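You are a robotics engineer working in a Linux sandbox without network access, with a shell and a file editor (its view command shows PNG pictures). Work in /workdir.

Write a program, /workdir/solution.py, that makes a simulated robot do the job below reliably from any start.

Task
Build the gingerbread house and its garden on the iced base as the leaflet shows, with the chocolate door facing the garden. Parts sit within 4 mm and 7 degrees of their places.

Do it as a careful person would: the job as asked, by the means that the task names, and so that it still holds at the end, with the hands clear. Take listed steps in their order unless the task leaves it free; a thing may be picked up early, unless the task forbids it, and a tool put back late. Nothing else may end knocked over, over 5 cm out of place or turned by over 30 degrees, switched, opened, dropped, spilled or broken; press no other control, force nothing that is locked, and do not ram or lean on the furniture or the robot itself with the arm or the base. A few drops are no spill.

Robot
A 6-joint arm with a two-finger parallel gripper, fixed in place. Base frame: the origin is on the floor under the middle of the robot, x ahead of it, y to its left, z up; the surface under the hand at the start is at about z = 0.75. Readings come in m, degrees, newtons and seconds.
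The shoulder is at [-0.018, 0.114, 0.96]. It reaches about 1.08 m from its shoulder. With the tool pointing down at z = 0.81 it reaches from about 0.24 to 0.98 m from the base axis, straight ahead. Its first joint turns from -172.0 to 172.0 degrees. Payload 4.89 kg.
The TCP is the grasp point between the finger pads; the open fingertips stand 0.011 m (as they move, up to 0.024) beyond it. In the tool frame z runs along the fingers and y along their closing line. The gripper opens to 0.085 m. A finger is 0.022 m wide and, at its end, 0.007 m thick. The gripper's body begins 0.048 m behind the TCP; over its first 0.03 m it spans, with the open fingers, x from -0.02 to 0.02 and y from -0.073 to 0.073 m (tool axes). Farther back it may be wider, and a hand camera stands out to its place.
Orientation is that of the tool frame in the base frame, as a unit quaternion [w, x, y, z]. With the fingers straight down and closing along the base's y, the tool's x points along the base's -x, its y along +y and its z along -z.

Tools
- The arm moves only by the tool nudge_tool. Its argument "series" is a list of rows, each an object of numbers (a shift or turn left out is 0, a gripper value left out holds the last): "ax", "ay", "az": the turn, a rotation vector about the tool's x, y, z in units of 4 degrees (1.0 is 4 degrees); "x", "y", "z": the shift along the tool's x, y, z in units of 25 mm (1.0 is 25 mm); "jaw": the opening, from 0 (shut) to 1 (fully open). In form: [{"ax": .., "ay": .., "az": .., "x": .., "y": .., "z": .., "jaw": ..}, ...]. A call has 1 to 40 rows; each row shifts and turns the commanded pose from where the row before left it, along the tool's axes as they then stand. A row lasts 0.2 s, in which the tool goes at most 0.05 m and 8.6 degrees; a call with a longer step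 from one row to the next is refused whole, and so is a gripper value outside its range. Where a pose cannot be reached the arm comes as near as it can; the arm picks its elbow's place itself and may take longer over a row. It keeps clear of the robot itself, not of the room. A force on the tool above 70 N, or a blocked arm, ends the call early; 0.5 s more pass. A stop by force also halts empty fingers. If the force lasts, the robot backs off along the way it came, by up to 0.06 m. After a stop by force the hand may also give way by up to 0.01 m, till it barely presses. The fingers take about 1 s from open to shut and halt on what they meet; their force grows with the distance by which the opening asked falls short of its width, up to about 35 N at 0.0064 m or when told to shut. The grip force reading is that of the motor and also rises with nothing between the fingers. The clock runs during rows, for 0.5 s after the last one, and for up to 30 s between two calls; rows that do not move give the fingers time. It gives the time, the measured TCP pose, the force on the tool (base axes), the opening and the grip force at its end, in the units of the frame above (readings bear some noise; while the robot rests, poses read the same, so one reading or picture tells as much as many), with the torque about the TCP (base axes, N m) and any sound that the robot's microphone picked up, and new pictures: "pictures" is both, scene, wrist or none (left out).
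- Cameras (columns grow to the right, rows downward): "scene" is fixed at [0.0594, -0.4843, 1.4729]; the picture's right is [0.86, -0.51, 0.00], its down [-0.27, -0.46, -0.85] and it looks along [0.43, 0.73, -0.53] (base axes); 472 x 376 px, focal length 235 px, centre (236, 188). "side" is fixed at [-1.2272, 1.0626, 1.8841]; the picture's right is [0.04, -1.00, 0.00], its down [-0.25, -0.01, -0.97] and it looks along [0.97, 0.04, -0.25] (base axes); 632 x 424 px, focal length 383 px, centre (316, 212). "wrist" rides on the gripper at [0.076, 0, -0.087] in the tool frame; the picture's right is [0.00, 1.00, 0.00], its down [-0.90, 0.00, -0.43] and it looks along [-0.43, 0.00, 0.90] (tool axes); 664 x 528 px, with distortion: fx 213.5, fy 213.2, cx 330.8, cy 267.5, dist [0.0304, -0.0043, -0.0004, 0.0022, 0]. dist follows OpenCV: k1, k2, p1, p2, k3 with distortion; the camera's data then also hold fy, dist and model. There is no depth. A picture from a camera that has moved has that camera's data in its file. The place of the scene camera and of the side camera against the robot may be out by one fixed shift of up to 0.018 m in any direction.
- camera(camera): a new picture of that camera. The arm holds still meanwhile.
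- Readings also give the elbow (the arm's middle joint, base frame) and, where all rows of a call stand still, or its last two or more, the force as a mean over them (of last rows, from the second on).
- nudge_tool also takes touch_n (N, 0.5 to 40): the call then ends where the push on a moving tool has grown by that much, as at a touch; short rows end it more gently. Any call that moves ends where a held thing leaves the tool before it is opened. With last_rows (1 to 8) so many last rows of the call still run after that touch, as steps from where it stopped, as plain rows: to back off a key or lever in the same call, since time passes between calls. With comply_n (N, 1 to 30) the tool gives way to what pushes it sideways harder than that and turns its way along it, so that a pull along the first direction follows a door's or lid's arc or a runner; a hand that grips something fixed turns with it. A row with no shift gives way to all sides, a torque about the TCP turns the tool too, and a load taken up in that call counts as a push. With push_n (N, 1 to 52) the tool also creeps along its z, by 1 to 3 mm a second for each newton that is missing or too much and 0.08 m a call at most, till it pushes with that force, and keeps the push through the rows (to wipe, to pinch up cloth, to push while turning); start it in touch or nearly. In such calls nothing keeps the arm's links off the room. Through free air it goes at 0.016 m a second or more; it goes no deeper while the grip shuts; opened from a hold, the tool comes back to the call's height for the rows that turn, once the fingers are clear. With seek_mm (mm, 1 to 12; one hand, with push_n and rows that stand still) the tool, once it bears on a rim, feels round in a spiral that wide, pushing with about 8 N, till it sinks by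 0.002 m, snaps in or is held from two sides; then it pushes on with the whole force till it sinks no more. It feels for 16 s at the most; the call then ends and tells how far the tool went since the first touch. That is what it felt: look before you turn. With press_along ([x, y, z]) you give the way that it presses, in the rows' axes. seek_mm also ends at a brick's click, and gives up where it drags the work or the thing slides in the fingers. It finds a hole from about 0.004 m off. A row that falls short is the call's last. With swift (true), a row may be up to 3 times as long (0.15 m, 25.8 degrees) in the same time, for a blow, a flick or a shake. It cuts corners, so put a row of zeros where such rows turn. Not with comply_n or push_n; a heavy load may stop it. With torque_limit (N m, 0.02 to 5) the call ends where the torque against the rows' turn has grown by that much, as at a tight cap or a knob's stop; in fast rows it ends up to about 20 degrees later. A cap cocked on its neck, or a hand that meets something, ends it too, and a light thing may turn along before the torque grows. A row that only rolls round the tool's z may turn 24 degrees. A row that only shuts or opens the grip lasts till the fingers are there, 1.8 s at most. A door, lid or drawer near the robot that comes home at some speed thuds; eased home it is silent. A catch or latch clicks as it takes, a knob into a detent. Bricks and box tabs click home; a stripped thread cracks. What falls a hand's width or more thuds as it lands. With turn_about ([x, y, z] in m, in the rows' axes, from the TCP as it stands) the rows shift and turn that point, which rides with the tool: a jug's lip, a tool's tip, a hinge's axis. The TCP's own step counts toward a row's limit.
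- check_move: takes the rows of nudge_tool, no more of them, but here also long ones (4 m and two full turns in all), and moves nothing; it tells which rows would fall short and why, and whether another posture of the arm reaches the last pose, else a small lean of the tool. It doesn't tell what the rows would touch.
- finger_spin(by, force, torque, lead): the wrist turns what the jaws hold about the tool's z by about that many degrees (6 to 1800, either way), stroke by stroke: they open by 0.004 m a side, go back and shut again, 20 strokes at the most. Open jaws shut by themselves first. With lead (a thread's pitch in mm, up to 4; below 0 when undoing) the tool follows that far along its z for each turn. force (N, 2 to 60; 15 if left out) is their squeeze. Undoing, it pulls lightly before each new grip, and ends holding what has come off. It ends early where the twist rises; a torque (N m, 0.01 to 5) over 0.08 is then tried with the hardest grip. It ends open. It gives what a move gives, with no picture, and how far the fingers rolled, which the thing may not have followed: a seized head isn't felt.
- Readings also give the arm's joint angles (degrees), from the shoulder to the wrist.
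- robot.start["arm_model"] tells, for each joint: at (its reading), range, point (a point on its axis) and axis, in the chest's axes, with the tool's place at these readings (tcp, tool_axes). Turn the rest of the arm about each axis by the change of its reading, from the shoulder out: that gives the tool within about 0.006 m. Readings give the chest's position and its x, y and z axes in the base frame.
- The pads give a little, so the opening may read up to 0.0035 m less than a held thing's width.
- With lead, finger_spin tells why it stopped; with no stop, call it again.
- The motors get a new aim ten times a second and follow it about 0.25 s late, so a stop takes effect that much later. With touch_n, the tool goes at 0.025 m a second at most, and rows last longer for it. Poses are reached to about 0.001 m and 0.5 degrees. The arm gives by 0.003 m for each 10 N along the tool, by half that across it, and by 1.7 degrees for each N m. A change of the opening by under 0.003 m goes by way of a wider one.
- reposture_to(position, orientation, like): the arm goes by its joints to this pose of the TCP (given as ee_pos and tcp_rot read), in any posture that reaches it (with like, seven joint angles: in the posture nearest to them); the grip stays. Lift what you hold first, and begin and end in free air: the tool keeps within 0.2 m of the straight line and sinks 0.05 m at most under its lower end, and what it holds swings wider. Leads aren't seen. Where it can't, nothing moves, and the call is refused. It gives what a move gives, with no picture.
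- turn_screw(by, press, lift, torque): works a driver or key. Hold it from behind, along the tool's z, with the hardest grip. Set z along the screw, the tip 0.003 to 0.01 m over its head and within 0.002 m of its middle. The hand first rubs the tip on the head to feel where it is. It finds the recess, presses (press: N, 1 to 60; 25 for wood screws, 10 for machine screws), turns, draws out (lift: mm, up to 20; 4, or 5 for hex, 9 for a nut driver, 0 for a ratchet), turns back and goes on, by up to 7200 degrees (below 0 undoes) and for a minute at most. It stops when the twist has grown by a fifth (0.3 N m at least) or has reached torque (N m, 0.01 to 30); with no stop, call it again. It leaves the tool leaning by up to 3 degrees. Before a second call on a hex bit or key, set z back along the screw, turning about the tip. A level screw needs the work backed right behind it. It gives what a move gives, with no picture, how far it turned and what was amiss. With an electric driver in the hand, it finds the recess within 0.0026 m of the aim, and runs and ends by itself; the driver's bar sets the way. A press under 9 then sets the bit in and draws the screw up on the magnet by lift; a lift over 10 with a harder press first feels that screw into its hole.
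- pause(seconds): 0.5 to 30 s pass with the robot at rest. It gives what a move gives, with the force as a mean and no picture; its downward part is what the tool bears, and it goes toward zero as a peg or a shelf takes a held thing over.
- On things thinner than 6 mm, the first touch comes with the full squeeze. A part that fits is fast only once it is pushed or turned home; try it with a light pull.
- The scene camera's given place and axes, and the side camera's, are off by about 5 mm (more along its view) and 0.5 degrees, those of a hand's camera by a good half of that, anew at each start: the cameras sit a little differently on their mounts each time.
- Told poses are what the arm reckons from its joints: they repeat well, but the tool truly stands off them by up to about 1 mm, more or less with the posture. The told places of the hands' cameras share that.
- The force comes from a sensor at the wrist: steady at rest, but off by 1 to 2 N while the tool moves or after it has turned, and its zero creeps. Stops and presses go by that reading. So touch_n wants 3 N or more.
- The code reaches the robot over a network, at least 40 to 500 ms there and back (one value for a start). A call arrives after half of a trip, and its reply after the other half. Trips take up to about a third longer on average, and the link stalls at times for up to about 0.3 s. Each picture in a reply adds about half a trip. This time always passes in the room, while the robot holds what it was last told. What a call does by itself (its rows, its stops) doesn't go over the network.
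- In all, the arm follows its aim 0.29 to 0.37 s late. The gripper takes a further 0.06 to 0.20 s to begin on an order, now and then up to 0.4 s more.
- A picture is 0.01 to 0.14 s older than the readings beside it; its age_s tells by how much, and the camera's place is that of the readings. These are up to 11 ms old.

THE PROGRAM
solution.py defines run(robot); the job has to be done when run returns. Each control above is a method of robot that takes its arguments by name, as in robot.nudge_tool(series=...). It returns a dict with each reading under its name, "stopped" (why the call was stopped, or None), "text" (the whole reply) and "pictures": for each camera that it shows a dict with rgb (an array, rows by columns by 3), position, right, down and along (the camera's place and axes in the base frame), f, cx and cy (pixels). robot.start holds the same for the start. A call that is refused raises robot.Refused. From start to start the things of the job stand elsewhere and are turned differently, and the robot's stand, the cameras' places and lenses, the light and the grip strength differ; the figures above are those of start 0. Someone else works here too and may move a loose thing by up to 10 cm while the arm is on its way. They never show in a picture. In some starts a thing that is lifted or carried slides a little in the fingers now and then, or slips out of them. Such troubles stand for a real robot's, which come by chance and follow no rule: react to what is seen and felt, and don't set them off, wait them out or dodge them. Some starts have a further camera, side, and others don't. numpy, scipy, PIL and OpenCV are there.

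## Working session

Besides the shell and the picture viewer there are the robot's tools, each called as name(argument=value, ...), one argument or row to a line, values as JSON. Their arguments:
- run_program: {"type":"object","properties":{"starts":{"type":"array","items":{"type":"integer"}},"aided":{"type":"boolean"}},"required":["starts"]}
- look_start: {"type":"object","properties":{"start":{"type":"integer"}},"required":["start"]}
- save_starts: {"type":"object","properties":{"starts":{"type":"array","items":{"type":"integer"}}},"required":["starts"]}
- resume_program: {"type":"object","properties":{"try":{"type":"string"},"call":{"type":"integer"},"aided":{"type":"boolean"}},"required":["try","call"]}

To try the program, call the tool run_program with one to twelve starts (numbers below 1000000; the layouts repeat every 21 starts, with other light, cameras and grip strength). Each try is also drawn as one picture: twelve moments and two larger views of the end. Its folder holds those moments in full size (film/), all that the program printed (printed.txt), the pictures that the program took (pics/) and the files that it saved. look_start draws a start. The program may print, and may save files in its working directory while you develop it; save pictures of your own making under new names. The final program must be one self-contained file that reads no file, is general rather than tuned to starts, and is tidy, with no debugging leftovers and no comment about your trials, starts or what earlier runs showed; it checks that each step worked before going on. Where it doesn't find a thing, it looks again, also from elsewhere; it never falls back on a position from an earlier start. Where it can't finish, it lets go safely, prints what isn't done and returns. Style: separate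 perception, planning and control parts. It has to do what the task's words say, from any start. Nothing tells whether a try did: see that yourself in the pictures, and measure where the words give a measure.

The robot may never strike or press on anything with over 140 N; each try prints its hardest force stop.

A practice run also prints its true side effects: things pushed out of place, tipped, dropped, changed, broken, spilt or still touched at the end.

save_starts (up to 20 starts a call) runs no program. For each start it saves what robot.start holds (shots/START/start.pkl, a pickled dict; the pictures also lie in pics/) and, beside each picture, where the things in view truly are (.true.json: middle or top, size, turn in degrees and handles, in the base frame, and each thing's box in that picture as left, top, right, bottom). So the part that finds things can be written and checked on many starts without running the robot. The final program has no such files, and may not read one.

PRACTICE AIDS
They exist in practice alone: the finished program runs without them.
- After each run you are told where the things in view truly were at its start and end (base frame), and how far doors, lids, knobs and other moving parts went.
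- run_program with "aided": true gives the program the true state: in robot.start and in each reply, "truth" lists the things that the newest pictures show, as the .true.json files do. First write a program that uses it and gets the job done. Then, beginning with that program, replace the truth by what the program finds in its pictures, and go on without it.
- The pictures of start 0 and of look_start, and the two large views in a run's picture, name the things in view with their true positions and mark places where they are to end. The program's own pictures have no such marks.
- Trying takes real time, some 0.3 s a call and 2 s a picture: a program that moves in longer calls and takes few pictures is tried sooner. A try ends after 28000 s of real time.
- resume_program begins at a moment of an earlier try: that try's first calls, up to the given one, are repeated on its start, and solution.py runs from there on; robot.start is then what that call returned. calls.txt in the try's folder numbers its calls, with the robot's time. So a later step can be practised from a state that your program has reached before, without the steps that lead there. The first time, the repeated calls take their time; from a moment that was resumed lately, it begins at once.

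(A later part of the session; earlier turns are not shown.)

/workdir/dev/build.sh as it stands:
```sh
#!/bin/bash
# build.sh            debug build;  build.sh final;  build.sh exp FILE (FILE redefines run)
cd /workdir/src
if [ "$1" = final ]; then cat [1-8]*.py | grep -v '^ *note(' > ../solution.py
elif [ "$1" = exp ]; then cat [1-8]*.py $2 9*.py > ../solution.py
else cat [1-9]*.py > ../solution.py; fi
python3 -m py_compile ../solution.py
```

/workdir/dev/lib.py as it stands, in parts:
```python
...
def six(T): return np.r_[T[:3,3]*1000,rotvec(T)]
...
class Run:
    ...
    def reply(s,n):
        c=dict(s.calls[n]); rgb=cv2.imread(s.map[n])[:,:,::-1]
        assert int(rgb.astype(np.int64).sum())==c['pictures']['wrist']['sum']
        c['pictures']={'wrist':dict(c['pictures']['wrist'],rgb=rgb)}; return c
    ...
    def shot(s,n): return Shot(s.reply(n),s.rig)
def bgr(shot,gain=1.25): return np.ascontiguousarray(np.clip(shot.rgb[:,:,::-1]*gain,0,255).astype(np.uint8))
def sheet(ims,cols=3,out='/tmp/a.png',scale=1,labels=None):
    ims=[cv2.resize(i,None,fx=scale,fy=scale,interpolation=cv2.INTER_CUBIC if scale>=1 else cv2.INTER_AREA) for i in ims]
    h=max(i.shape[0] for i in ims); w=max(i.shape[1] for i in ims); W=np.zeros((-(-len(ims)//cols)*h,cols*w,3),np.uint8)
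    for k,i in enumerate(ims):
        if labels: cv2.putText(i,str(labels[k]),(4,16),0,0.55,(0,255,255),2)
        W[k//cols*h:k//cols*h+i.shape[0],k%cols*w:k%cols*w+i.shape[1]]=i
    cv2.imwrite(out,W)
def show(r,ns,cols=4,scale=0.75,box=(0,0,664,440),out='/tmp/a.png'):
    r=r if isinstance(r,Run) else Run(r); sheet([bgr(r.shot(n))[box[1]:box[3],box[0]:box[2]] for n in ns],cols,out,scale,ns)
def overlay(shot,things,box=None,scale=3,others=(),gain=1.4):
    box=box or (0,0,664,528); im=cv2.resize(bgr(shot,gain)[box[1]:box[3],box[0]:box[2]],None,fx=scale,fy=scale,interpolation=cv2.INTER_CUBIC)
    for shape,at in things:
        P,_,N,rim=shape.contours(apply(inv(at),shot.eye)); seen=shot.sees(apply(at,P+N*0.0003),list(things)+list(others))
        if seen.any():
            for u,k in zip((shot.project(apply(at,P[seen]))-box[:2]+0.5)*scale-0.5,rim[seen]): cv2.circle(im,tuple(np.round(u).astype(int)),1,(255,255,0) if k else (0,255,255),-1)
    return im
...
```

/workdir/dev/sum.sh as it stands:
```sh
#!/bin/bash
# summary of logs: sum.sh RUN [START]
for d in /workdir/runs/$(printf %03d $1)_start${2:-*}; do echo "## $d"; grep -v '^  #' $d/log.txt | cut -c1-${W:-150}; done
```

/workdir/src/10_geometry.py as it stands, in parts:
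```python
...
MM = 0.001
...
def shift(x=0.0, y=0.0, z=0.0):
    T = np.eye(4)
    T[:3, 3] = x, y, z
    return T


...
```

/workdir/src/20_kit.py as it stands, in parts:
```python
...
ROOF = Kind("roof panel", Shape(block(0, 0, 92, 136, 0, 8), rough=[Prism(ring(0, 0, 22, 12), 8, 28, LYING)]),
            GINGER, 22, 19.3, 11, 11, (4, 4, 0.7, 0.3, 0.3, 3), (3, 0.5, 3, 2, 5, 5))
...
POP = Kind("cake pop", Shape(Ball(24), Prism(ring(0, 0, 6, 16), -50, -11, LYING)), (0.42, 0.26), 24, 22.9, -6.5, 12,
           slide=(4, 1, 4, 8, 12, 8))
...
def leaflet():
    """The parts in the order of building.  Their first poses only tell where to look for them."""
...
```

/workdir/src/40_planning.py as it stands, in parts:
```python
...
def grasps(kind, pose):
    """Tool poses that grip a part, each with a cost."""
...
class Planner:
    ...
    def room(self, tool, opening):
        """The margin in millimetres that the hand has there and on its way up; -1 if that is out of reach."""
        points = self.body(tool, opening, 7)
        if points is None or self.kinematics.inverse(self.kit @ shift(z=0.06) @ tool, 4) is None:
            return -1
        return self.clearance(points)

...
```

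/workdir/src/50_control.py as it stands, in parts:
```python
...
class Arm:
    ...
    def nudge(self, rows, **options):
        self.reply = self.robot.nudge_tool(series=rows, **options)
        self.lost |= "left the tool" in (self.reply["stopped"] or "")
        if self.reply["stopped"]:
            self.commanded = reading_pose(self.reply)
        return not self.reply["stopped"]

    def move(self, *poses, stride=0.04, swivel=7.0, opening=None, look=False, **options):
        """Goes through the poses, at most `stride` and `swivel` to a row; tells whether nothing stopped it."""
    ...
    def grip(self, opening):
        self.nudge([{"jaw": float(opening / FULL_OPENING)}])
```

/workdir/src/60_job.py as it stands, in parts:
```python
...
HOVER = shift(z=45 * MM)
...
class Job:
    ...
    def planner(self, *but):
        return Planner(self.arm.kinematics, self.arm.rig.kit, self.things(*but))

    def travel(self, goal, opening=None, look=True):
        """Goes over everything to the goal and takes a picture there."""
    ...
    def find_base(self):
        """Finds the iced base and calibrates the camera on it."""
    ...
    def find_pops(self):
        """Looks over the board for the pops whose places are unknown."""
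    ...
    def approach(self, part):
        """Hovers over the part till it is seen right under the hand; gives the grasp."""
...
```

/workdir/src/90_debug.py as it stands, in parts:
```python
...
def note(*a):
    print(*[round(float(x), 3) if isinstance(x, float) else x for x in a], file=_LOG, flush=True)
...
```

```bash
cd /workdir; sed -n 29,58p runs/008_start0/log.txt | cut -c1-230; ls runs/008_start0/pics | wc -l; cat > /tmp/t.py <<'E'
from lib import *
r=Run(8,0)
for n in range(28,55):
    c=r.calls[n]; print(n, [round(x['jaw']*85,1) for x in c['args'].get('series',[]) if 'jaw' in x], c['width'], c['gripper_force'], end=' | ')
print(r.pics)
show(r,[n for n in r.pics if 28<=n<=55],cols=6,scale=1.1,box=(220,150,440,420))
E
cd dev && python3 - < /tmp/t.py
```

```text
  #26 t59.3 nudge8 [279.30 -49.65 140.17] h90 F[-0.2, -0.6, 0.8] w0.0363 g0.0  mean force: [-0.78, -0.8, 0.64]
  #27 t61.7 nudge7 [279.58 -50.07  50.57] h90 F[-0.8, -0.3, 1.1] w0.0363 g0.0  mean force: [-0.45, -0.4, 0.92]
  #28 t63.0 nudge1 [279.65 -50.15  49.97] h90 F[-0.7, -0.2, 1.1] w0.0235 g0.3  mean force: [-0.53, -0.36, 1.24]
  #29 t67.9 pause [279.65 -50.15  49.97] h90 F[-0.4, -0.3, 1.2] w0.0235 g0.5  seconds=4 mean force: [-0.41, -0.32, 1.1]
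  #30 t69.2 nudge1 [279.65 -50.15  49.97] h90 F[-0.3, -0.3, 1.1] w0.0313 g0.1 PIC mean force: [-0.36, -0.29, 1.1]
  #31 t70.8 nudge1 [279.65 -50.15  49.97] h90 F[-0.3, -0.2, 0.9] w0.0235 g0.7  mean force: [-0.41, -0.24, 0.98]
  #32 t75.6 pause [279.65 -50.15  49.97] h90 F[-0.4, -0.4, 1.2] w0.0235 g0.4  seconds=4 mean force: [-0.36, -0.34, 1.05]
  #33 t76.9 nudge1 [279.65 -50.15  49.97] h90 F[-0.2, -0.6, 0.9] w0.0315 g0.1 PIC mean force: [-0.34, -0.35, 1.02]
  #34 t78.5 nudge1 [279.65 -50.15  49.97] h90 F[-0.4, -0.6, 1.2] w0.0229 g0.5  mean force: [-0.28, -0.35, 1.0]
  #35 t83.2 pause [279.65 -50.15  49.97] h90 F[-0.1, -0.4, 1.0] w0.0229 g0.7  seconds=4 mean force: [-0.26, -0.41, 0.97]
  #36 t84.6 nudge1 [279.65 -50.15  50.07] h90 F[-0.4, -0.3, 0.6] w0.0309 g0.0 PIC mean force: [-0.34, -0.4, 0.79]
  #37 t86.4 nudge1 [279.65 -50.15  50.07] h90 F[-0.3, -0.5, 1.0] w0.0225 g0.6  mean force: [-0.25, -0.42, 0.92]
  #38 t91.2 pause [279.65 -50.15  50.07] h90 F[-0.3, -0.5, 1.0] w0.0225 g1.1  seconds=4 mean force: [-0.24, -0.49, 0.95]
  #39 t92.5 nudge1 [279.65 -50.15  50.07] h90 F[-0.3, -0.7, 0.7] w0.0309 g0.1 PIC mean force: [-0.25, -0.54, 0.76]
  #40 t95.0 nudge1 [279.58 -50.07  50.47] h90 F[-0.5, -0.6, 0.8] w0.0212 g0.0  mean force: [-0.39, -0.31, 0.95] stopped in row 1: the held thing left the tool; the commanded pose is now the measured one
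  #41 t99.8 pause [279.58 -50.07  50.47] h90 F[-0.7, -0.3, 0.8] w0.0212 g0.0  seconds=4 mean force: [-0.43, -0.31, 0.72]
  #42 t101.2 nudge1 [279.58 -50.07  50.47] h90 F[-0.6, -0.2, 0.8] w0.0313 g0.1 PIC mean force: [-0.56, -0.22, 0.73]
  #43 t102.9 nudge1 [279.58 -50.07  50.47] h90 F[-0.6, -0.3, 0.9] w0.0212 g0.1  mean force: [-0.53, -0.24, 0.79]
  #44 t107.7 pause [279.58 -50.07  50.47] h90 F[-0.6, -0.3, 0.8] w0.0212 g0.0  seconds=4 mean force: [-0.54, -0.25, 0.83]
  #45 t109.0 nudge1 [279.58 -50.07  50.47] h90 F[-0.5, -0.2, 0.8] w0.0313 g0.1 PIC mean force: [-0.72, -0.32, 0.72]
  #46 t110.7 nudge1 [279.58 -50.07  50.47] h90 F[-0.6, 0.0, 0.8] w0.0204 g0.1  mean force: [-0.6, -0.24, 0.77]
  #47 t115.5 pause [279.58 -50.07  50.47] h90 F[-0.7, -0.3, 0.8] w0.0204 g0.1  seconds=4 mean force: [-0.64, -0.23, 0.78]
  #48 t116.9 nudge1 [279.58 -50.07  50.47] h90 F[-0.7, -0.1, 0.6] w0.0313 g0.0 PIC mean force: [-0.64, -0.25, 0.77]
  #49 t118.7 nudge1 [279.51 -49.86  50.57] h90 F[-0.5, -0.3, 0.8] w0.0185 g2.9  mean force: [-0.62, -0.27, 0.87]
  #50 t123.5 pause [279.51 -49.86  50.57] h90 F[-0.4, -0.5, 1.0] w0.0185 g1.8  seconds=4 mean force: [-0.47, -0.36, 0.92]
  #51 t124.8 nudge1 [279.51 -49.86  50.57] h90 F[-0.3, -0.4, 0.5] w0.0309 g0.2 PIC mean force: [-0.41, -0.47, 0.81]
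  #52 t126.8 nudge1 [279.51 -49.86  50.67] h90 F[-0.5, -0.1, 0.9] w0.0189 g2.1  mean force: [-0.55, -0.39, 0.87]
  #53 t131.6 pause [279.51 -49.86  50.67] h90 F[-0.5, -0.4, 1.1] w0.0189 g2.0  seconds=4 mean force: [-0.52, -0.37, 1.02]
  #54 t133.1 nudge1 [279.51 -49.86  50.67] h90 F[-0.4, -0.5, 0.7] w0.0315 g0.2 PIC mean force: [-0.44, -0.47, 0.79]
  #55 t137.6 nudge17 [-195.65 -110.29  140.47] h90 F[-0.5, -0.6, 0.9] w0.0344 g0.0  mean force: [-0.92, -0.13, 0.78]
54
28 [23.5] 0.0235 0.3 | 29 [] 0.0235 0.5 | 30 [31.0] 0.0313 0.1 | 31 [23.0] 0.0235 0.7 | 32 [] 0.0235 0.4 | 33 [31.0] 0.0315 0.1 | 34 [22.5] 0.0229 0.5 | 35 [] 0.0229 0.7 | 36 [31.0] 0.0309 0.0 | 37 [22.0] 0.0225 0.6 | 38 [] 0.0225 1.1 | 39 [31.0] 0.0309 0.1 | 40 [21.5] 0.0212 0.0 | 41 [] 0.0212 0.0 | 42 [31.0] 0.0313 0.1 | 43 [21.0] 0.0212 0.1 | 44 [] 0.0212 0.0 | 45 [31.0] 0.0313 0.1 | 46 [20.0] 0.0204 0.1 | 47 [] 0.0204 0.1 | 48 [31.0] 0.0313 0.0 | 49 [19.0] 0.0185 2.9 | 50 [] 0.0185 1.8 | 51 [31.0] 0.0309 0.2 | 52 [18.0] 0.0189 2.1 | 53 [] 0.0189 2.0 | 54 [31.0] 0.0315 0.2 | [1, 2, 3, 4, 5, 30, 33, 36, 39, 42, 45, 48, 51, 54, 59, 62, 65, 68, 71, 74, 77, 80, 83, 86]
```

View /tmp/a.png

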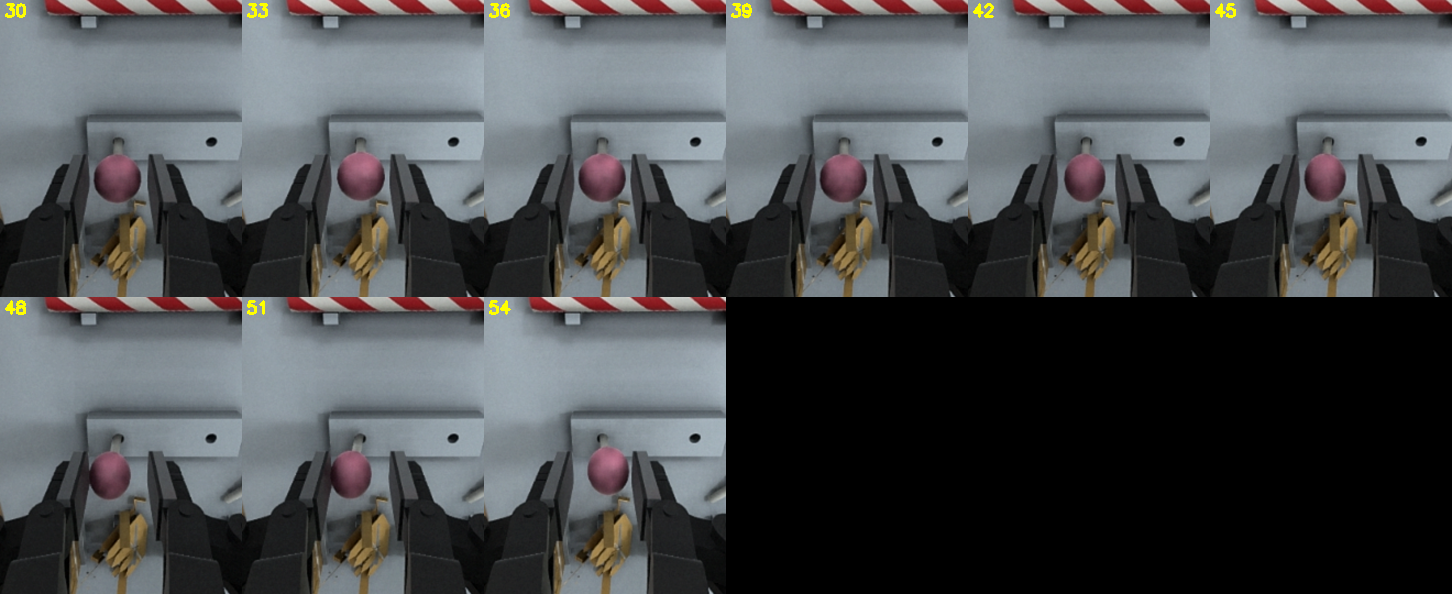

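```bash
cd /workdir; cat > /tmp/e1.py <<'E'

def run(robot):
    job = Job(robot); arm = job.arm
    job.find_base(); job.find_pops()
    J = lambda w, **k: {"jaw": float(w / 85), **k}
    def series(tag, pres, ask, n):
        res = []; bad = False
        for k in range(n):
            arm.nudge([J(pres[k % len(pres)]), J(ask)])
            res.append(f"{arm.opening*1000:.1f}/{arm.reply['gripper_force']}")
            bad = 'crash' in arm.reply['text'] or bool(arm.reply['stopped']) or (ask > 15 and arm.opening < 0.023 and arm.reply['gripper_force'] < 0.25)
            if bad: res.append('BROKE ' + str(arm.reply['stopped'])); break
        note(tag, ask, ' '.join(res))
        return bad
    for i in (9, 10, 7, 8):
        part = job.parts[i]
        try:
            if i > 8:
                grasp = min(((t, c) for t, c in grasps(POP, part.pose) if t[2, 2] < -0.99 and job.planner(part).room(t, 0.034) > 0), key=lambda x: x[1])[0]
                job.travel(HOVER @ grasp, 0.034, look=False)
            else:
                grasp = job.approach(part)
        except (Trouble, ValueError) as e:
            note('skip', e); continue
        arm.move(shift(z=38 * MM) @ grasp); arm.move(grasp, stride=0.005, touch_n=4)
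        for ask, n in (((23.2, 8), (22.8, 10), (22.4, 10), (22.0, 10), (21.6, 10)) if i > 8 else ((7.5, 20), (7.3, 20), (7.1, 16), (6.9, 10))):
            if series(part.kind.name, (29, 31.3, 29.6, 30.9) if i > 8 else (13, 15.3, 13.6, 14.9), ask, n): break
        arm.grip(0.034 if i > 8 else 0.02); arm.move(shift(z=0.06) @ grasp, look=True)
E
dev/build.sh exp /tmp/e1.py
```

```text
(no output)
```

run_program(
  starts=[2,25],
)

```text
start 2: the program ran to its end; ended at 313 s after 176 calls; force stops 0; side effects: none; picture: runs/019_start2/film.png
truly, at the start (base frame, m): gingerbread wall middle [0.445, 0.424, 0.794], turned -135.0 degrees; door gable middle [0.377, 0.492, 0.808], turned -135.0 degrees; roof panel middle [0.318, 0.318, 0.772], turned 135.0 degrees; biscuit tree middle [0.7, 0.17, 0.799], turned -135.0 degrees; biscuit fence middle [0.767, 0.103, 0.78], turned -135.0 degrees; cake pop middle [0.636, 0.109, 0.766], turned 72.0 degrees; gingerbread wall middle [0.414, 0.456, 0.794], turned -135.0 degrees; plain gable middle [0.343, 0.527, 0.808], turned -135.0 degrees; roof panel middle [0.23, 0.407, 0.772], turned 135.0 degrees; biscuit tree middle [0.732, 0.138, 0.799], turned -135.0 degrees; biscuit fence middle [0.799, 0.071, 0.78], turned -135.0 degrees; cake pop middle [0.696, 0.025, 0.791], turned 135.0 degrees; candy stick middle [0.619, -0.011, 0.77], turned 45.0 degrees; iced base middle [0.534, 0.258, 0.767], turned -45.0 degrees; grey pastry board middle [0.52, 0.244, 0.761], turned -45.0 degrees
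truly, at the end (base frame, m): gingerbread wall middle [0.445, 0.424, 0.794], turned -135.0 degrees; door gable middle [0.377, 0.493, 0.808], turned -135.0 degrees; roof panel middle [0.318, 0.318, 0.772], turned 135.0 degrees; biscuit tree middle [0.7, 0.17, 0.799], turned -135.0 degrees; biscuit fence middle [0.767, 0.103, 0.78], turned -135.0 degrees; cake pop middle [0.636, 0.109, 0.766], turned 72.0 degrees; gingerbread wall middle [0.414, 0.456, 0.794], turned -135.0 degrees; plain gable middle [0.343, 0.527, 0.808], turned -135.0 degrees; roof panel middle [0.23, 0.407, 0.772], turned 135.0 degrees; biscuit tree middle [0.732, 0.138, 0.799], turned -135.0 degrees; biscuit fence middle [0.799, 0.071, 0.78], turned -135.0 degrees; cake pop middle [0.7, 0.025, 0.791], turned 136.0 degrees; candy stick middle [0.619, -0.011, 0.77], turned 45.0 degrees; iced base middle [0.534, 0.258, 0.767], turned -45.0 degrees; grey pastry board middle [0.52, 0.244, 0.761], turned -45.0 degrees; gingerbread leaflet middle [0.727, 0.504, 0.883], turned -44.0 degrees

start 25: the program ran to its end; ended at 347 s after 186 calls; force stops 0; side effects: none; picture: runs/019_start25/film.png
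truly, at the start (base frame, m): gingerbread wall middle [0.481, 0.53, 0.794], turned -135.0 degrees; door gable middle [0.413, 0.599, 0.808], turned -135.0 degrees; roof panel middle [0.354, 0.424, 0.772], turned 135.0 degrees; biscuit tree middle [0.735, 0.276, 0.799], turned -135.0 degrees; biscuit fence middle [0.803, 0.209, 0.78], turned -135.0 degrees; cake pop middle [0.655, 0.172, 0.773], turned -74.0 degrees; gingerbread wall middle [0.449, 0.562, 0.794], turned -135.0 degrees; plain gable middle [0.378, 0.633, 0.808], turned -135.0 degrees; roof panel middle [0.265, 0.513, 0.772], turned 135.0 degrees; biscuit tree middle [0.767, 0.244, 0.799], turned -135.0 degrees; biscuit fence middle [0.834, 0.177, 0.78], turned -135.0 degrees; cake pop middle [0.428, 0.239, 0.761], turned -81.0 degrees; candy stick middle [0.654, 0.095, 0.77], turned 45.0 degrees; grey pastry board middle [0.555, 0.35, 0.761], turned -45.0 degrees; iced base middle [0.569, 0.364, 0.767], turned -45.0 degrees
truly, at the end (base frame, m): gingerbread wall middle [0.481, 0.53, 0.794], turned -135.0 degrees; door gable middle [0.413, 0.599, 0.808], turned -135.0 degrees; roof panel middle [0.354, 0.424, 0.772], turned 135.0 degrees; biscuit tree middle [0.735, 0.276, 0.799], turned -135.0 degrees; biscuit fence middle [0.803, 0.209, 0.78], turned -135.0 degrees; cake pop middle [0.654, 0.173, 0.773], turned -75.0 degrees; gingerbread wall middle [0.449, 0.562, 0.794], turned -135.0 degrees; plain gable middle [0.378, 0.633, 0.808], turned -135.0 degrees; roof panel middle [0.265, 0.513, 0.772], turned 135.0 degrees; biscuit tree middle [0.767, 0.244, 0.799], turned -135.0 degrees; biscuit fence middle [0.834, 0.177, 0.78], turned -135.0 degrees; cake pop middle [0.428, 0.239, 0.761],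 turned -81.0 degrees; candy stick middle [0.654, 0.095, 0.77], turned 45.0 degrees; iced base middle [0.569, 0.364, 0.767], turned -45.0 degrees; grey pastry board middle [0.555, 0.35, 0.761], turned -45.0 degrees; gingerbread leaflet middle [0.747, 0.573, 0.883], turned -42.0 degrees
```

```bash
cd /workdir; W=400 dev/sum.sh 19
```

```text
## /workdir/runs/019_start2
spot 0.776
spot 0.939
calibrate [533.65 258.08 775.36   0.00   0.00 -44.96] [-0.73  1.37  5.30  0.24  0.30 -0.25] [ 0.91  0.93  0.97] 0.996
pop [194.83 -19.54 -15.48] (array([195.31, -25.41,  -5.92]), array([-0.89, -0.42, -0.19])) 0.907
pop [282.50 -45.32  27.64] (array([279.76, -50.03,  34.44]), array([ 0.09,  0.09, -0.99])) 0.937
skip min() iterable argument is empty
cake pop 23.2 23.7/0.3 23.7/0.0 23.2/0.6 23.7/0.5 23.7/0.0 23.7/0.4 23.7/0.1 23.7/0.1
cake pop 22.8 23.2/0.8 23.2/0.6 23.2/0.2 23.2/0.0 23.7/0.6 22.7/1.0 23.7/0.2 22.7/0.5 23.2/0.7 23.2/0.7
cake pop 22.4 22.7/0.6 BROKE stopped in row 2: the held thing left the tool; the commanded pose is now the measured one
fit tree [180.27  53.77 -18.01   0.08   0.03  90.28] [-1.23 -0.27 -0.01  0.07 -0.03  0.28] 0.795 opening 0.02
tree 7.5 8.0/1.4 8.0/0.3 8.0/0.1 8.0/0.0 8.0/0.9 8.0/0.0 8.0/0.3 8.0/0.8 8.0/0.9 8.0/0.3 8.0/2.2 8.0/0.5 8.0/0.0 8.0/0.1 8.0/0.3 8.0/2.5 8.0/0.4 8.0/0.1 8.0/0.4 8.0/0.2
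tree 7.3 8.0/0.5 8.0/0.4 8.0/0.2 8.0/0.1 8.0/0.7 8.0/2.5 8.0/0.1 8.0/0.4 8.0/0.9 8.0/0.5 8.0/0.1 8.0/0.3 8.0/0.4 8.0/0.0 8.0/1.6 8.0/2.9 8.0/1.0 8.0/0.2 8.0/0.1 8.0/0.1
tree 7.1 8.0/0.0 8.0/0.1 8.0/3.4 8.0/1.3 8.0/2.0 8.0/0.0 8.0/1.3 8.0/0.7 8.0/1.9 8.0/2.6 8.0/1.9 8.0/0.3 8.0/0.4 8.0/0.3 8.0/1.8 8.0/1.0
tree 6.9 8.0/15.0 8.0/15.1 8.0/15.2 8.0/14.9 8.0/2.0 8.0/15.3 8.0/2.1 8.0/14.6 8.0/4.5 8.0/3.7
fit tree [225.02  54.26 -18.03   0.04   0.03  90.36] [-0.74 -0.02 -0.03  0.05 -0.00  0.36] 0.8 opening 0.02
tree 7.5 8.0/0.4 8.0/0.3 8.0/1.2 8.0/0.2 8.0/0.1 8.0/0.5 8.0/0.8 8.0/0.2 8.0/0.9 8.0/1.0 8.0/0.5 8.0/0.2 8.0/0.4 8.0/0.2 8.0/0.8 8.0/0.2 8.0/0.4 8.0/1.7 8.0/1.2 8.0/0.2
tree 7.3 8.0/2.4 8.0/0.6 8.0/0.0 8.0/0.5 8.0/1.6 8.0/0.3 8.0/0.0 8.0/0.2 8.0/2.1 8.0/0.3 8.0/0.1 8.0/0.2 8.0/0.1 8.0/0.5 8.0/0.2 8.0/2.2 8.0/0.9 8.0/2.3 8.0/1.7 8.0/0.2
tree 7.1 8.0/0.2 8.0/0.3 8.0/0.8 8.0/0.2 8.0/1.5 8.0/0.4 8.0/0.0 8.0/2.9 8.0/0.9 8.0/0.6 8.0/0.1 8.0/0.4 8.0/0.3 8.0/0.3 8.0/0.0 8.0/0.4
tree 6.9 8.0/3.4 8.0/14.6 8.0/15.1 8.0/2.9 8.0/14.5 8.0/3.6 8.0/2.6 8.0/15.1 8.0/2.0 8.0/3.1
real time 414.721 cpu 14.628 3.13.15 (main, Aug  5 2026, 12:25:43) [GCC 15.3.0]
## /workdir/runs/019_start25
spot 0.861
spot 0.907
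calibrate [568.85 364.19 775.84   0.00   0.00 -45.02] [-0.29 -2.23  7.31  0.14  0.06 -0.15] [ 0.83  0.86  0.95] 0.986
pop [187.77 -88.46 -13.88] (array([187.91, -91.42,  -6.05]), array([ 0.48,  0.86,  0.17])) 0.93
pop [ -17.36 -204.61   -9.57] (array([ -20.50, -204.92,  -12.98]), array([ 0.49,  0.87, -0.03])) 0.862
cake pop 23.2 23.8/0.4 23.8/0.3 23.8/0.2 23.8/0.4 23.1/0.4 23.1/0.7 23.1/0.4 23.8/0.2
cake pop 22.8 22.8/0.2 BROKE None
cake pop 23.2 23.8/0.0 23.8/0.0 23.1/0.0 23.1/0.3 23.8/0.1 23.1/0.1 23.1/0.2 23.1/0.1
cake pop 22.8 23.1/0.1 23.1/0.1 23.1/0.0 23.1/0.1 23.1/0.0 23.1/0.0 22.8/0.1 BROKE None
fit tree [180.43  55.44 -18.06   0.02  -0.05  90.36] [ 0.44 -0.43 -0.06 -0.02 -0.04  0.36] 0.694 opening 0.02
tree 7.5 7.9/0.3 7.9/0.1 7.9/0.4 7.9/0.0 7.9/0.1 7.9/2.9 7.9/2.0 7.9/0.1 7.9/0.5 7.9/2.6 7.9/0.2 7.9/0.1 7.9/1.7 7.9/1.2 7.9/0.1 8.3/0.0 7.9/2.5 7.9/0.0 7.9/0.0 8.3/0.0
tree 7.3 7.9/1.1 7.9/1.2 7.9/0.9 7.9/2.7 7.9/0.2 7.9/2.7 7.9/0.0 7.9/0.0 7.9/0.7 7.9/0.4 7.9/1.9 7.9/0.1 7.9/0.0 8.3/0.1 7.9/1.9 7.9/0.4 7.9/0.2 8.3/0.1 7.9/2.1 7.9/0.1
tree 7.1 7.9/0.1 7.9/1.3 7.9/0.6 7.9/0.0 7.9/3.0 7.9/1.7 7.9/1.4 7.9/0.1 7.9/0.1 7.9/3.4 7.9/0.7 7.9/0.1 7.9/0.5 7.9/0.0 7.9/2.7 7.9/0.3
tree 6.9 7.9/16.2 7.9/16.1 7.9/3.7 7.9/4.3 7.9/16.3 7.9/16.4 7.9/16.7 7.9/2.2 7.9/2.5 7.9/16.6
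fit tree [225.42  55.71 -18.03   0.06   0.01  89.96] [ 0.71 -0.42 -0.03  0.04 -0.03 -0.04] 0.694 opening 0.02
tree 7.5 7.9/2.5 7.9/1.1 7.9/0.1 7.9/0.6 7.9/2.4 7.9/2.4 7.9/0.1 7.9/0.0 7.9/0.0 7.9/0.7 7.9/0.2 7.9/0.0 8.3/0.0 7.9/2.4 7.9/2.0 7.9/0.4 7.9/0.1 7.9/2.3 7.9/0.3 7.9/0.1
tree 7.3 8.3/0.0 7.9/3.5 7.9/1.8 7.9/0.4 7.9/1.2 7.9/0.4 7.9/0.5 7.9/0.4 7.9/0.1 7.9/0.1 8.3/0.0 7.9/2.3 7.9/0.2 7.9/0.2 7.9/1.4 7.9/0.3 7.9/1.4 7.9/0.1 7.9/0.6 7.9/0.0
tree 7.1 7.9/2.0 7.9/0.4 7.9/1.9 7.9/0.5 7.9/2.1 7.9/0.9 7.9/0.0 7.9/0.0 7.9/0.0 7.9/2.5 7.9/0.0 7.9/3.6 7.9/2.4 7.9/0.1 7.9/3.2 7.9/0.9
tree 6.9 7.9/16.6 7.9/3.4 7.9/16.2 7.9/2.7 7.9/15.5 7.9/1.9 7.9/16.1 7.9/16.6 7.9/16.7 7.9/2.6
real time 424.582 cpu 15.114 3.13.15 (main, Aug  5 2026, 12:25:43) [GCC 15.3.0]
```

```bash
cd /workdir; grep -B3 -A3 'left the tool' runs/019_start2/log.txt | cut -c1-200;  grep -n 'touch_n' runs/019_start25/log.txt | cut -c1-200; cat > /tmp/t.py <<'E'
from lib import *
a=Run(19,2); b=Run(19,25); print(a.pics,b.pics)
ims=[bgr(a.shot(n))[60:440,150:510] for n in a.pics[-8:-4]]+[bgr(b.shot(n))[60:440,150:510] for n in b.pics[-8:-4]]
sheet(ims,4,labels=a.pics[-8:-4]+b.pics[-8:-4])
E
cd dev && python3 - < /tmp/t.py; cat ../runs/008_start0/*.txt | grep -i 'side eff' | head -3; ls ../runs/019_start2
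```

```text
  #30 t75.0 n2 [279.72 -50.20  52.14] h60 l0 F[0.4, 0.0, -0.2] w0.0232 g0.7 
  #31 t76.5 n2 [279.72 -50.20  52.14] h60 l0 F[0.4, 0.3, -0.5] w0.0232 g0.7 
cake pop 22.8 23.2/0.8 23.2/0.6 23.2/0.2 23.2/0.0 23.7/0.6 22.7/1.0 23.7/0.2 22.7/0.5 23.2/0.7 23.2/0.7
  #32 t78.7 n2 [279.72 -50.20  52.24] h60 l0 F[0.6, 0.3, -0.4] w0.0227 g0.6  stopped in row 2: the held thing left the tool; the commanded pose is now the measured one
cake pop 22.4 22.7/0.6 BROKE stopped in row 2: the held thing left the tool; the commanded pose is now the measured one
  #33 t79.8 n1 [279.72 -50.20  52.34] h60 l0 F[0.6, 0.1, -0.1] w0.0336 g0.0 
  #34 t81.3 n4 [279.72 -50.05 112.34] h60 l0 F[0.2, 0.2, -0.6] w0.0336 g0.1 PIC
  #35 t84.0 n7 [ 179.94   55.23  103.54] h90 l0 F[-0.2, -0.1, 1.1] w0.0195 g0.2 PIC
18:  #13 t46.6 n10 [188.08 -91.47  12.46] h61 l0 F[0.5, -0.5, -0.3] w0.0337 g0.0  touch_n=4
34:  #27 t73.7 n10 [ -20.83 -205.74    4.56] h91 l0 F[0.3, -1.7, 0.2] w0.0337 g0.0  touch_n=4
57:  #47 t109.9 n10 [ 180.18   55.81   58.66] h90 l0 F[0.1, -0.6, 0.5] w0.0195 g0.1  touch_n=4
133:  #118 t231.1 n10 [ 225.58   55.69   58.76] h90 l0 F[0.3, 0.4, 0.6] w0.0205 g0.1  touch_n=4
[1, 2, 3, 4, 5, 6, 7, 8, 9, 10, 34, 35, 105, 106, 176] [1, 2, 3, 4, 5, 6, 7, 8, 9, 10, 24, 44, 45, 115, 116, 186]
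calls.pkl
calls.txt
film
film.png
log.txt
pics
printed.txt
solution.py
```

View /tmp/a.png

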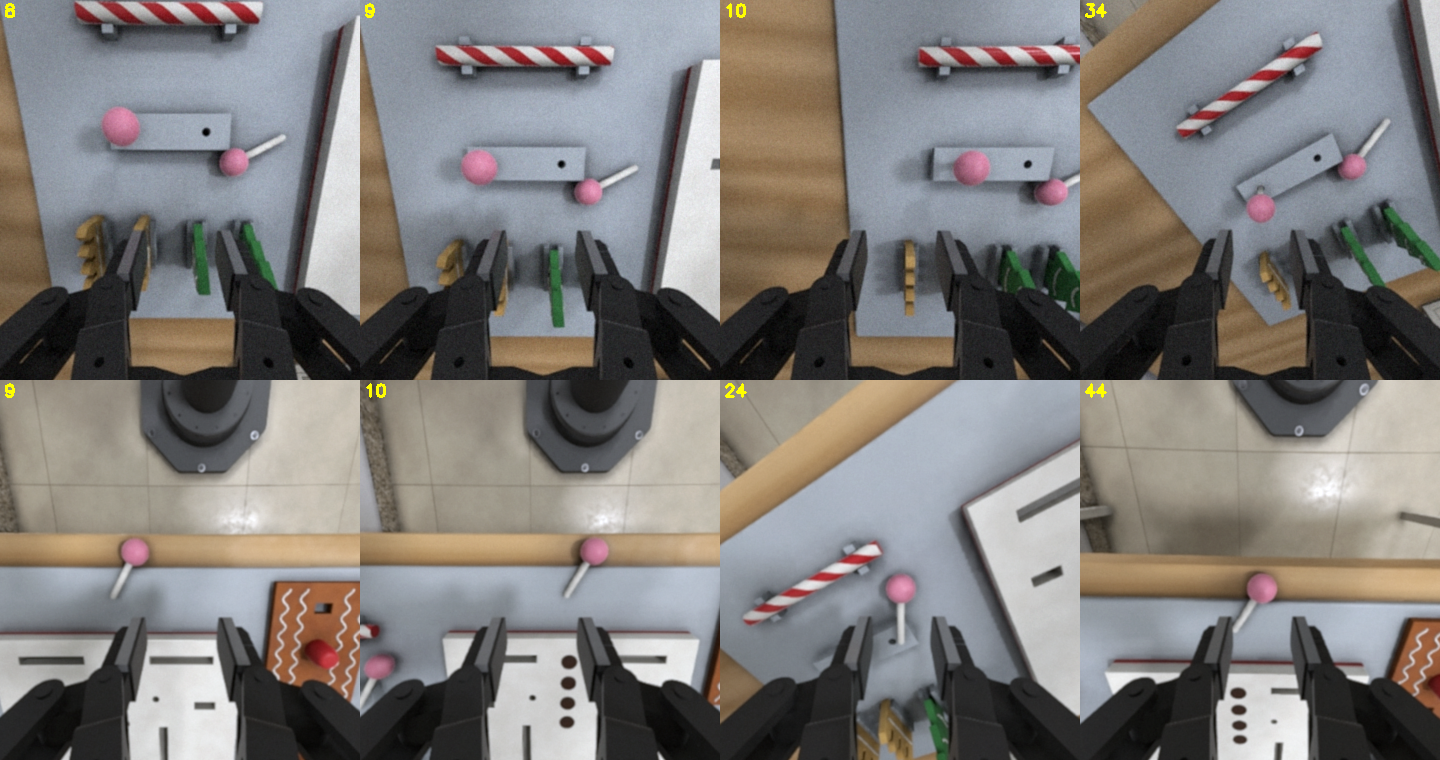

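```bash
cd /workdir; sed -n 132,227p runs/015_start0/log.txt | cut -c1-150 | grep -v ' n4 .*g[0-9.]* $' ; cat > /tmp/t.py <<'E'
from lib import *
r=Run(15,0)
ns=[n for n in r.pics if r.calls[n]['carried'] in (4,5,6)]
print(ns)
P=leaflet()
ims=[]
for n in ns[:12]:
    c=r.calls[n]; s=r.shot(n); k=P[c['carried']].kind
    ims.append(overlay(s,[(k.shape,s.tool@c['held'])],box=(130,60,530,440),scale=1))
sheet(ims,4,labels=ns)
E
cd dev && python3 - < /tmp/t.py
```

```text
===== roof panel
  #85 t226.2 n17 [-194.65 -110.64   62.40] h90 l0 F[-1.2, -0.6, 1.5] w0.034 g0.2 PIC
fit roof panel [-194.57 -110.13  -18.04   -0.09   -0.01    0.03] [ 0.43 -0.13 -0.04 -0.09 -0.01  0.03] 0.983 opening 0.034
  #86 t228.5 n3 [-195.36 -109.23   54.50] h90 l0 F[-1.1, -0.5, 1.3] w0.034 g0.0 
  #87 t231.4 n10 [-194.16 -109.44   17.20] h90 l0 F[-0.1, 0.0, -0.2] w0.034 g0.0  touch_n=4
  #88 t233.7 n1 [-194.23 -109.37   17.40] h90 l0 F[-0.2, -0.1, -0.1] w0.0216 g8.6 
  #89 t233.7 c [-194.23 -109.37   17.40] h90 l0 F[-0.2, -0.1, -0.1] w0.0216 g8.6 PIC taken
  #90 t236.3 n6 [-194.08 -110.64   32.80] h90 l0 F[-0.2, -0.4, -1.7] w0.0216 g8.4 PIC
   follow [-0.02  0.00 -0.00 -0.01 -0.00  0.02] 0.62 [-0.49 -0.06  6.38  0.50  0.68  0.02] 0.69
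  #91 t242.7 n20 [  68.73   40.46  127.60] h90 l38 F[0.3, -0.5, -3.4] w0.0216 g8.6 
  #92 t244.4 n4 [  68.38   40.67  112.60] h90 l38 F[0.1, -0.3, -3.7] w0.0216 g8.7 PIC
   follow [-0.05 -0.00  0.04  0.00 -0.01  0.02] 0.48 [-0.36 -0.09  6.03  0.68  0.16  0.06] 0.7
   register [ 0.38  0.07  0.12  0.02 -0.02 -0.02] 274
   align 5 [ 0.18  0.09  0.32] 0.264
  #99 t260.1 n12 [  63.36   40.17  105.60] h90 l39 F[-0.1, 0.1, -0.3] w0.0216 g7.6 PIC touch_n=5
   follow [-0.01 -0.00  0.03 -0.00 -0.03  0.00] 0.71 [-0.27 -0.00  0.66 -0.10  0.47 -0.02] 0.72
   seated [-0.22 -0.07  0.82  0.10 -0.00  0.08]
  #100 t262.8 n1 [  63.36   40.17  105.60] h90 l39 F[0.2, 0.2, 0.3] w0.03 g0.1 
  #101 t264.9 n6 [  91.15   39.85  140.60] h90 l39 F[0.1, 0.5, 0.0] w0.03 g0.1 PIC
   inspect [ 0.37  0.49 -0.55  0.01 -0.08  0.09] 0.984
===== roof panel
  #102 t270.6 n17 [-319.67 -109.36   61.90] h90 l0 F[-0.4, 0.4, 2.6] w0.034 g0.1 PIC
fit roof panel [-319.86 -110.24  -17.81    0.08   -0.01   -0.04] [ 0.14 -0.24  0.19  0.08 -0.01 -0.04] 1.0 opening 0.034
  #103 t272.9 n3 [-320.37 -110.49   55.80] h90 l0 F[0.0, 0.6, 2.7] w0.034 g0.0 
  #104 t275.9 n10 [-319.67 -110.49   16.90] h90 l0 F[-0.2, -0.2, 0.1] w0.034 g0.2  touch_n=4
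  #105 t277.9 n1 [-319.60 -110.42   17.10] h90 l0 F[0.1, 0.1, 0.4] w0.0216 g8.9 
  #106 t277.9 c [-319.60 -110.42   17.10] h90 l0 F[0.1, 0.1, 0.4] w0.0216 g8.9 PIC taken
  #107 t280.5 n6 [-319.53 -110.35   32.20] h90 l0 F[0.0, -0.2, -1.2] w0.0216 g8.3 PIC
   follow [-0.02  0.00 -0.06 -0.02  0.06  0.04] 0.61 [-0.63 -0.03  6.41  0.12  1.07 -0.01] 0.7
  #108 t286.5 n17 [-69.01  39.61 127.50] h90 l38 F[-0.7, 0.2, 0.9] w0.0216 g8.7 
  #109 t288.3 n4 [-67.81  39.82 111.90] h90 l38 F[-0.4, 0.1, 1.2] w0.0216 g8.3 PIC
   follow [-0.05  0.00  0.01 -0.02  0.00  0.04] 0.52 [-0.45 -0.10  4.74  0.92  0.54  0.04] 0.69
   register [-0.04 -0.13  0.42  0.05 -0.03 -0.03] 277
   align 13 [-0.34  0.15 -0.13] 0.751
  #124 t317.6 n12 [-62.51  39.33 104.20] h90 l37 F[0.3, -0.7, 1.1] w0.0216 g8.4 PIC touch_n=5
   follow [ 0.18 -0.00 -0.02  0.00  0.28 -0.02] 0.5 [-0.32 -0.28 -4.33  2.34  2.50 -0.10] 0.68
   seated [ 1.00 -0.63  5.35 -2.44 -2.61 -0.17]
  #125 t320.6 n4 [-68.16  37.91 111.90] h91 l35 F[0.1, -0.3, -0.9] w0.0216 g7.8 PIC
   follow [ 0.07  0.00 -0.00 -0.00  0.14  0.05] 0.42 [-0.71 -0.07  0.43 -0.47  2.98  1.00] 0.7
   register [-0.10  0.03  0.37  0.02 -0.04 -0.03] 271
   align 7 [-0.12  0.17  0.16] 0.211
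  #134 t339.6 n12 [-59.33  38.42 102.30] h93 l36 F[0.2, -0.5, 1.0] w0.0216 g8.5 PIC touch_n=5
   follow [-0.01 -0.00  0.04  0.02 -0.11 -0.07] 0.53 [ 0.85  0.24  2.82 -1.95 -3.59 -0.03] 0.6
   seated [ 0.90  0.99  1.58 -0.20  0.11 -0.11]
  #135 t342.0 n1 [-59.25  38.49 101.20] h93 l36 F[-0.2, 0.2, 0.3] w0.03 g0.0 
  #136 t344.2 n6 [-84.28  33.09 137.20] h93 l36 F[-0.1, -0.2, -0.2] w0.03 g0.1 PIC
   inspect [-0.82  1.51 -0.14  0.18 -0.32  0.11] 0.959
===== candy stick
  #137 t350.5 n21 [ 250.35 -129.05   60.80] h0 l0 F[0.6, 0.5, -2.6] w0.0239 g0.1 PIC
fit candy stick [ 250.61 -129.77   -6.02   -0.02   -0.02   90.10] [ 0.23 -0.61 -0.02 -0.02 -0.00  0.10] 0.776 opening 0.024
  #138 t352.7 n3 [ 250.85 -130.11   53.90] h0 l0 F[0.6, 0.6, -2.6] w0.0239 g0.1 
  #139 t355.7 n10 [ 250.28 -129.97   16.30] h0 l0 F[-0.1, -0.1, -0.4] w0.0239 g0.0  touch_n=4
  #140 t357.0 n1 [ 250.35 -129.90   16.40] h0 l0 F[-0.1, -0.2, -0.1] w0.012 g4.2 
  #141 t357.0 c [ 250.35 -129.90   16.40] h0 l0 F[-0.1, -0.2, -0.1] w0.012 g4.2 PIC taken
  #142 t359.6 n5 [ 251.20 -129.76   30.70] h0 l0 F[-0.3, -0.1, -0.9] w0.012 g5.2 PIC
   follow [-0.00  0.00  0.00 -0.00  0.00  0.00] 0.9 [-0.00  0.02 -0.02 -0.00  0.02  0.00] 0.91
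  #143 t366.0 n19 [ -1.13  39.54 156.70] h90 l0 F[-0.7, -1.0, 0.5] w0.012 g5.0 
  #144 t367.8 n4 [ -0.00  39.68 140.90] h90 l0 F[-1.0, -0.7, 1.2] w0.012 g4.9 PIC
   follow [ 0.08  0.00  0.00 -0.00 -0.01 -0.00] 0.95 [ 0.14  0.01  0.18 -0.00 -0.20 -0.07] 0.94
   register [ 0.14 -0.11  0.11  0.02 -0.01 -0.01] 363
   align 0 [-0.01 -0.01  0.05] 0.308
  #146 t373.1 n7 [   0.14   39.54  132.20] h90 l0 F[0.1, 0.1, -0.7] w0.012 g5.1 PIC touch_n=5
   follow [ 0.01 -0.00  0.00  0.00  0.00 -0.00] 0.95 [ 0.01 -0.01  0.24  0.00 -0.19 -0.07] 0.94
   seated [-0.04  0.14  0.15  0.23  0.07 -0.31]
  #147 t375.6 n1 [   0.14   39.54  132.20] h90 l0 F[-0.1, 0.1, -0.4] w0.0195 g0.1 
  #148 t377.7 n6 [   0.14   39.68  177.10] h90 l0 F[-0.2, -0.1, -0.8] w0.0195 g0.1 PIC
   inspect [ 0.45  0.52 -0.71  0.51  0.00  0.14] 0.852
[89, 90, 92, 99, 106, 107, 109, 124, 125, 134, 141, 142, 144, 146]
```

View /tmp/a.png

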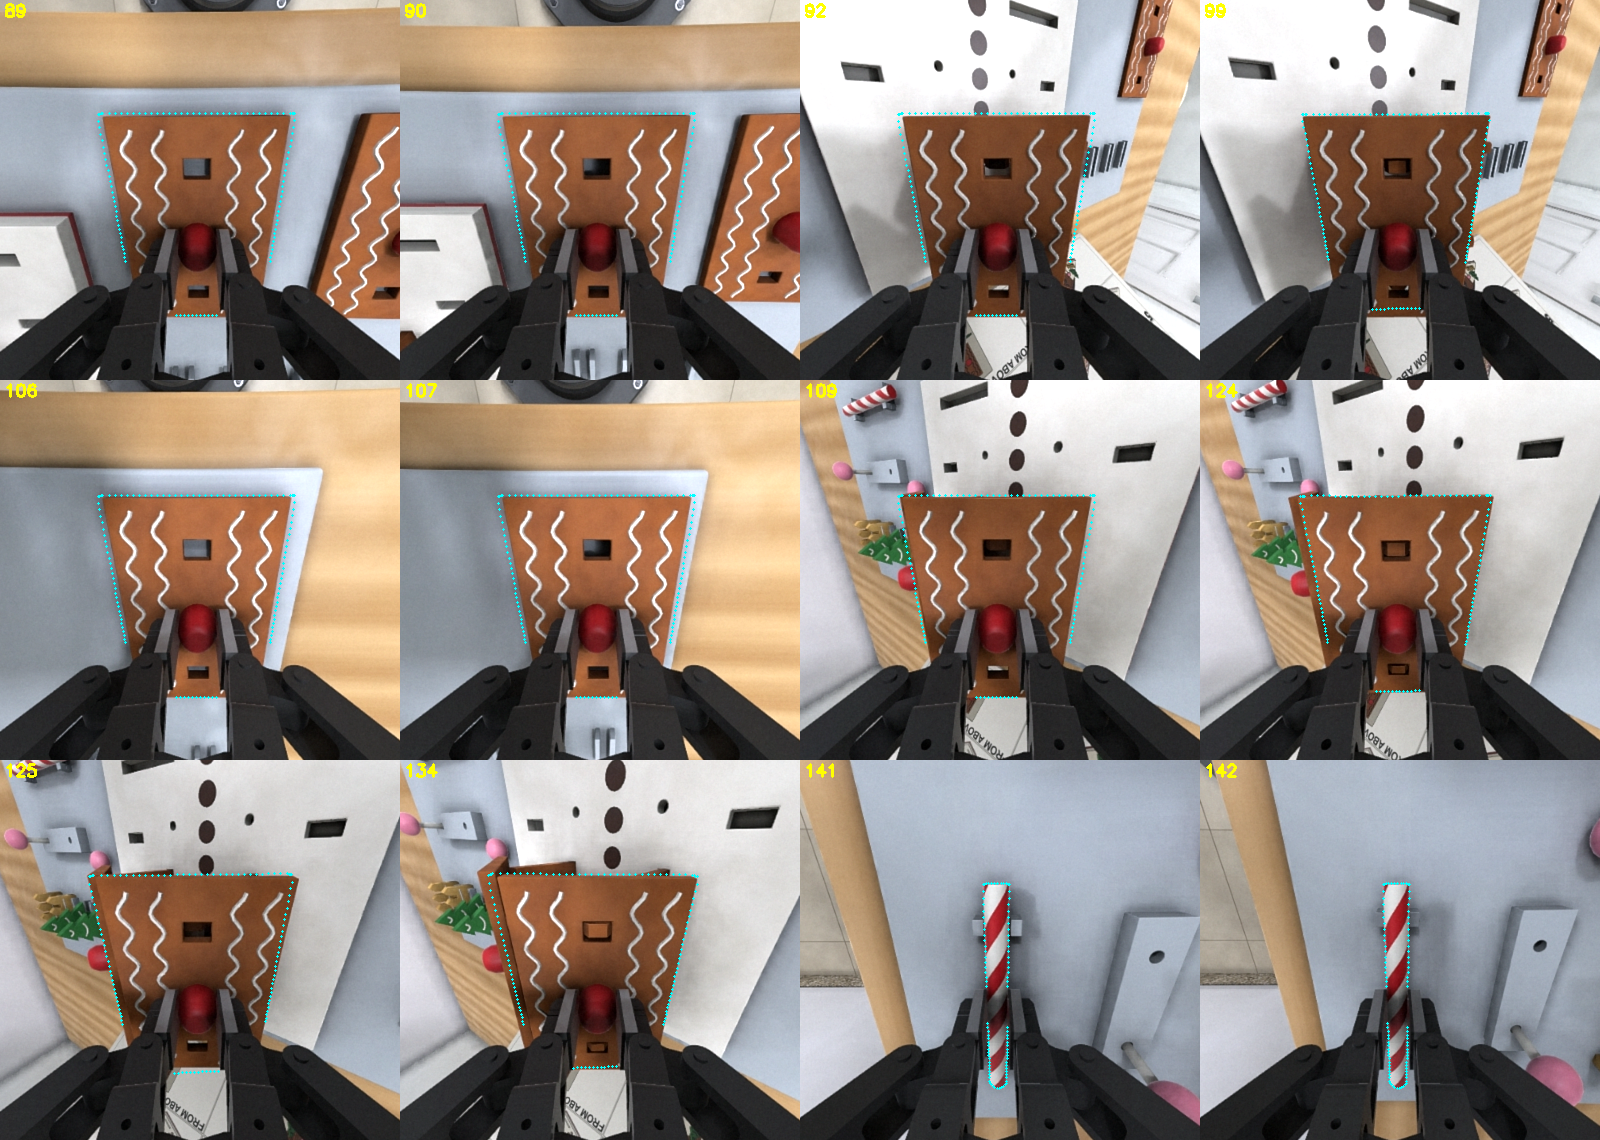

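```bash
cd /workdir; cat > /tmp/t.py <<'E'
from lib import *
r=Run(15,0)
pose=r.calls[86]['parts'][4]
print(six(pose))
ims=[overlay(r.shot(85),[(ROOF.shape,pose)],box=(200,90,460,330),scale=3),overlay(r.shot(89),[(ROOF.shape,pose)],box=(200,150,460,390),scale=3)]
p5=r.calls[103]['parts'][5]
ims+=[overlay(r.shot(89),[(ROOF.shape,p5)],box=(404,140,664,380),scale=3),overlay(r.shot(101),[(ROOF.shape,r.calls[102]['parts'][4])],box=(200,90,460,330),scale=3)]
sheet(ims,2)
E
cd dev && python3 - < /tmp/t.py
```

```text
[-194.57 -110.13  -18.04   -0.09   -0.01    0.03]
```

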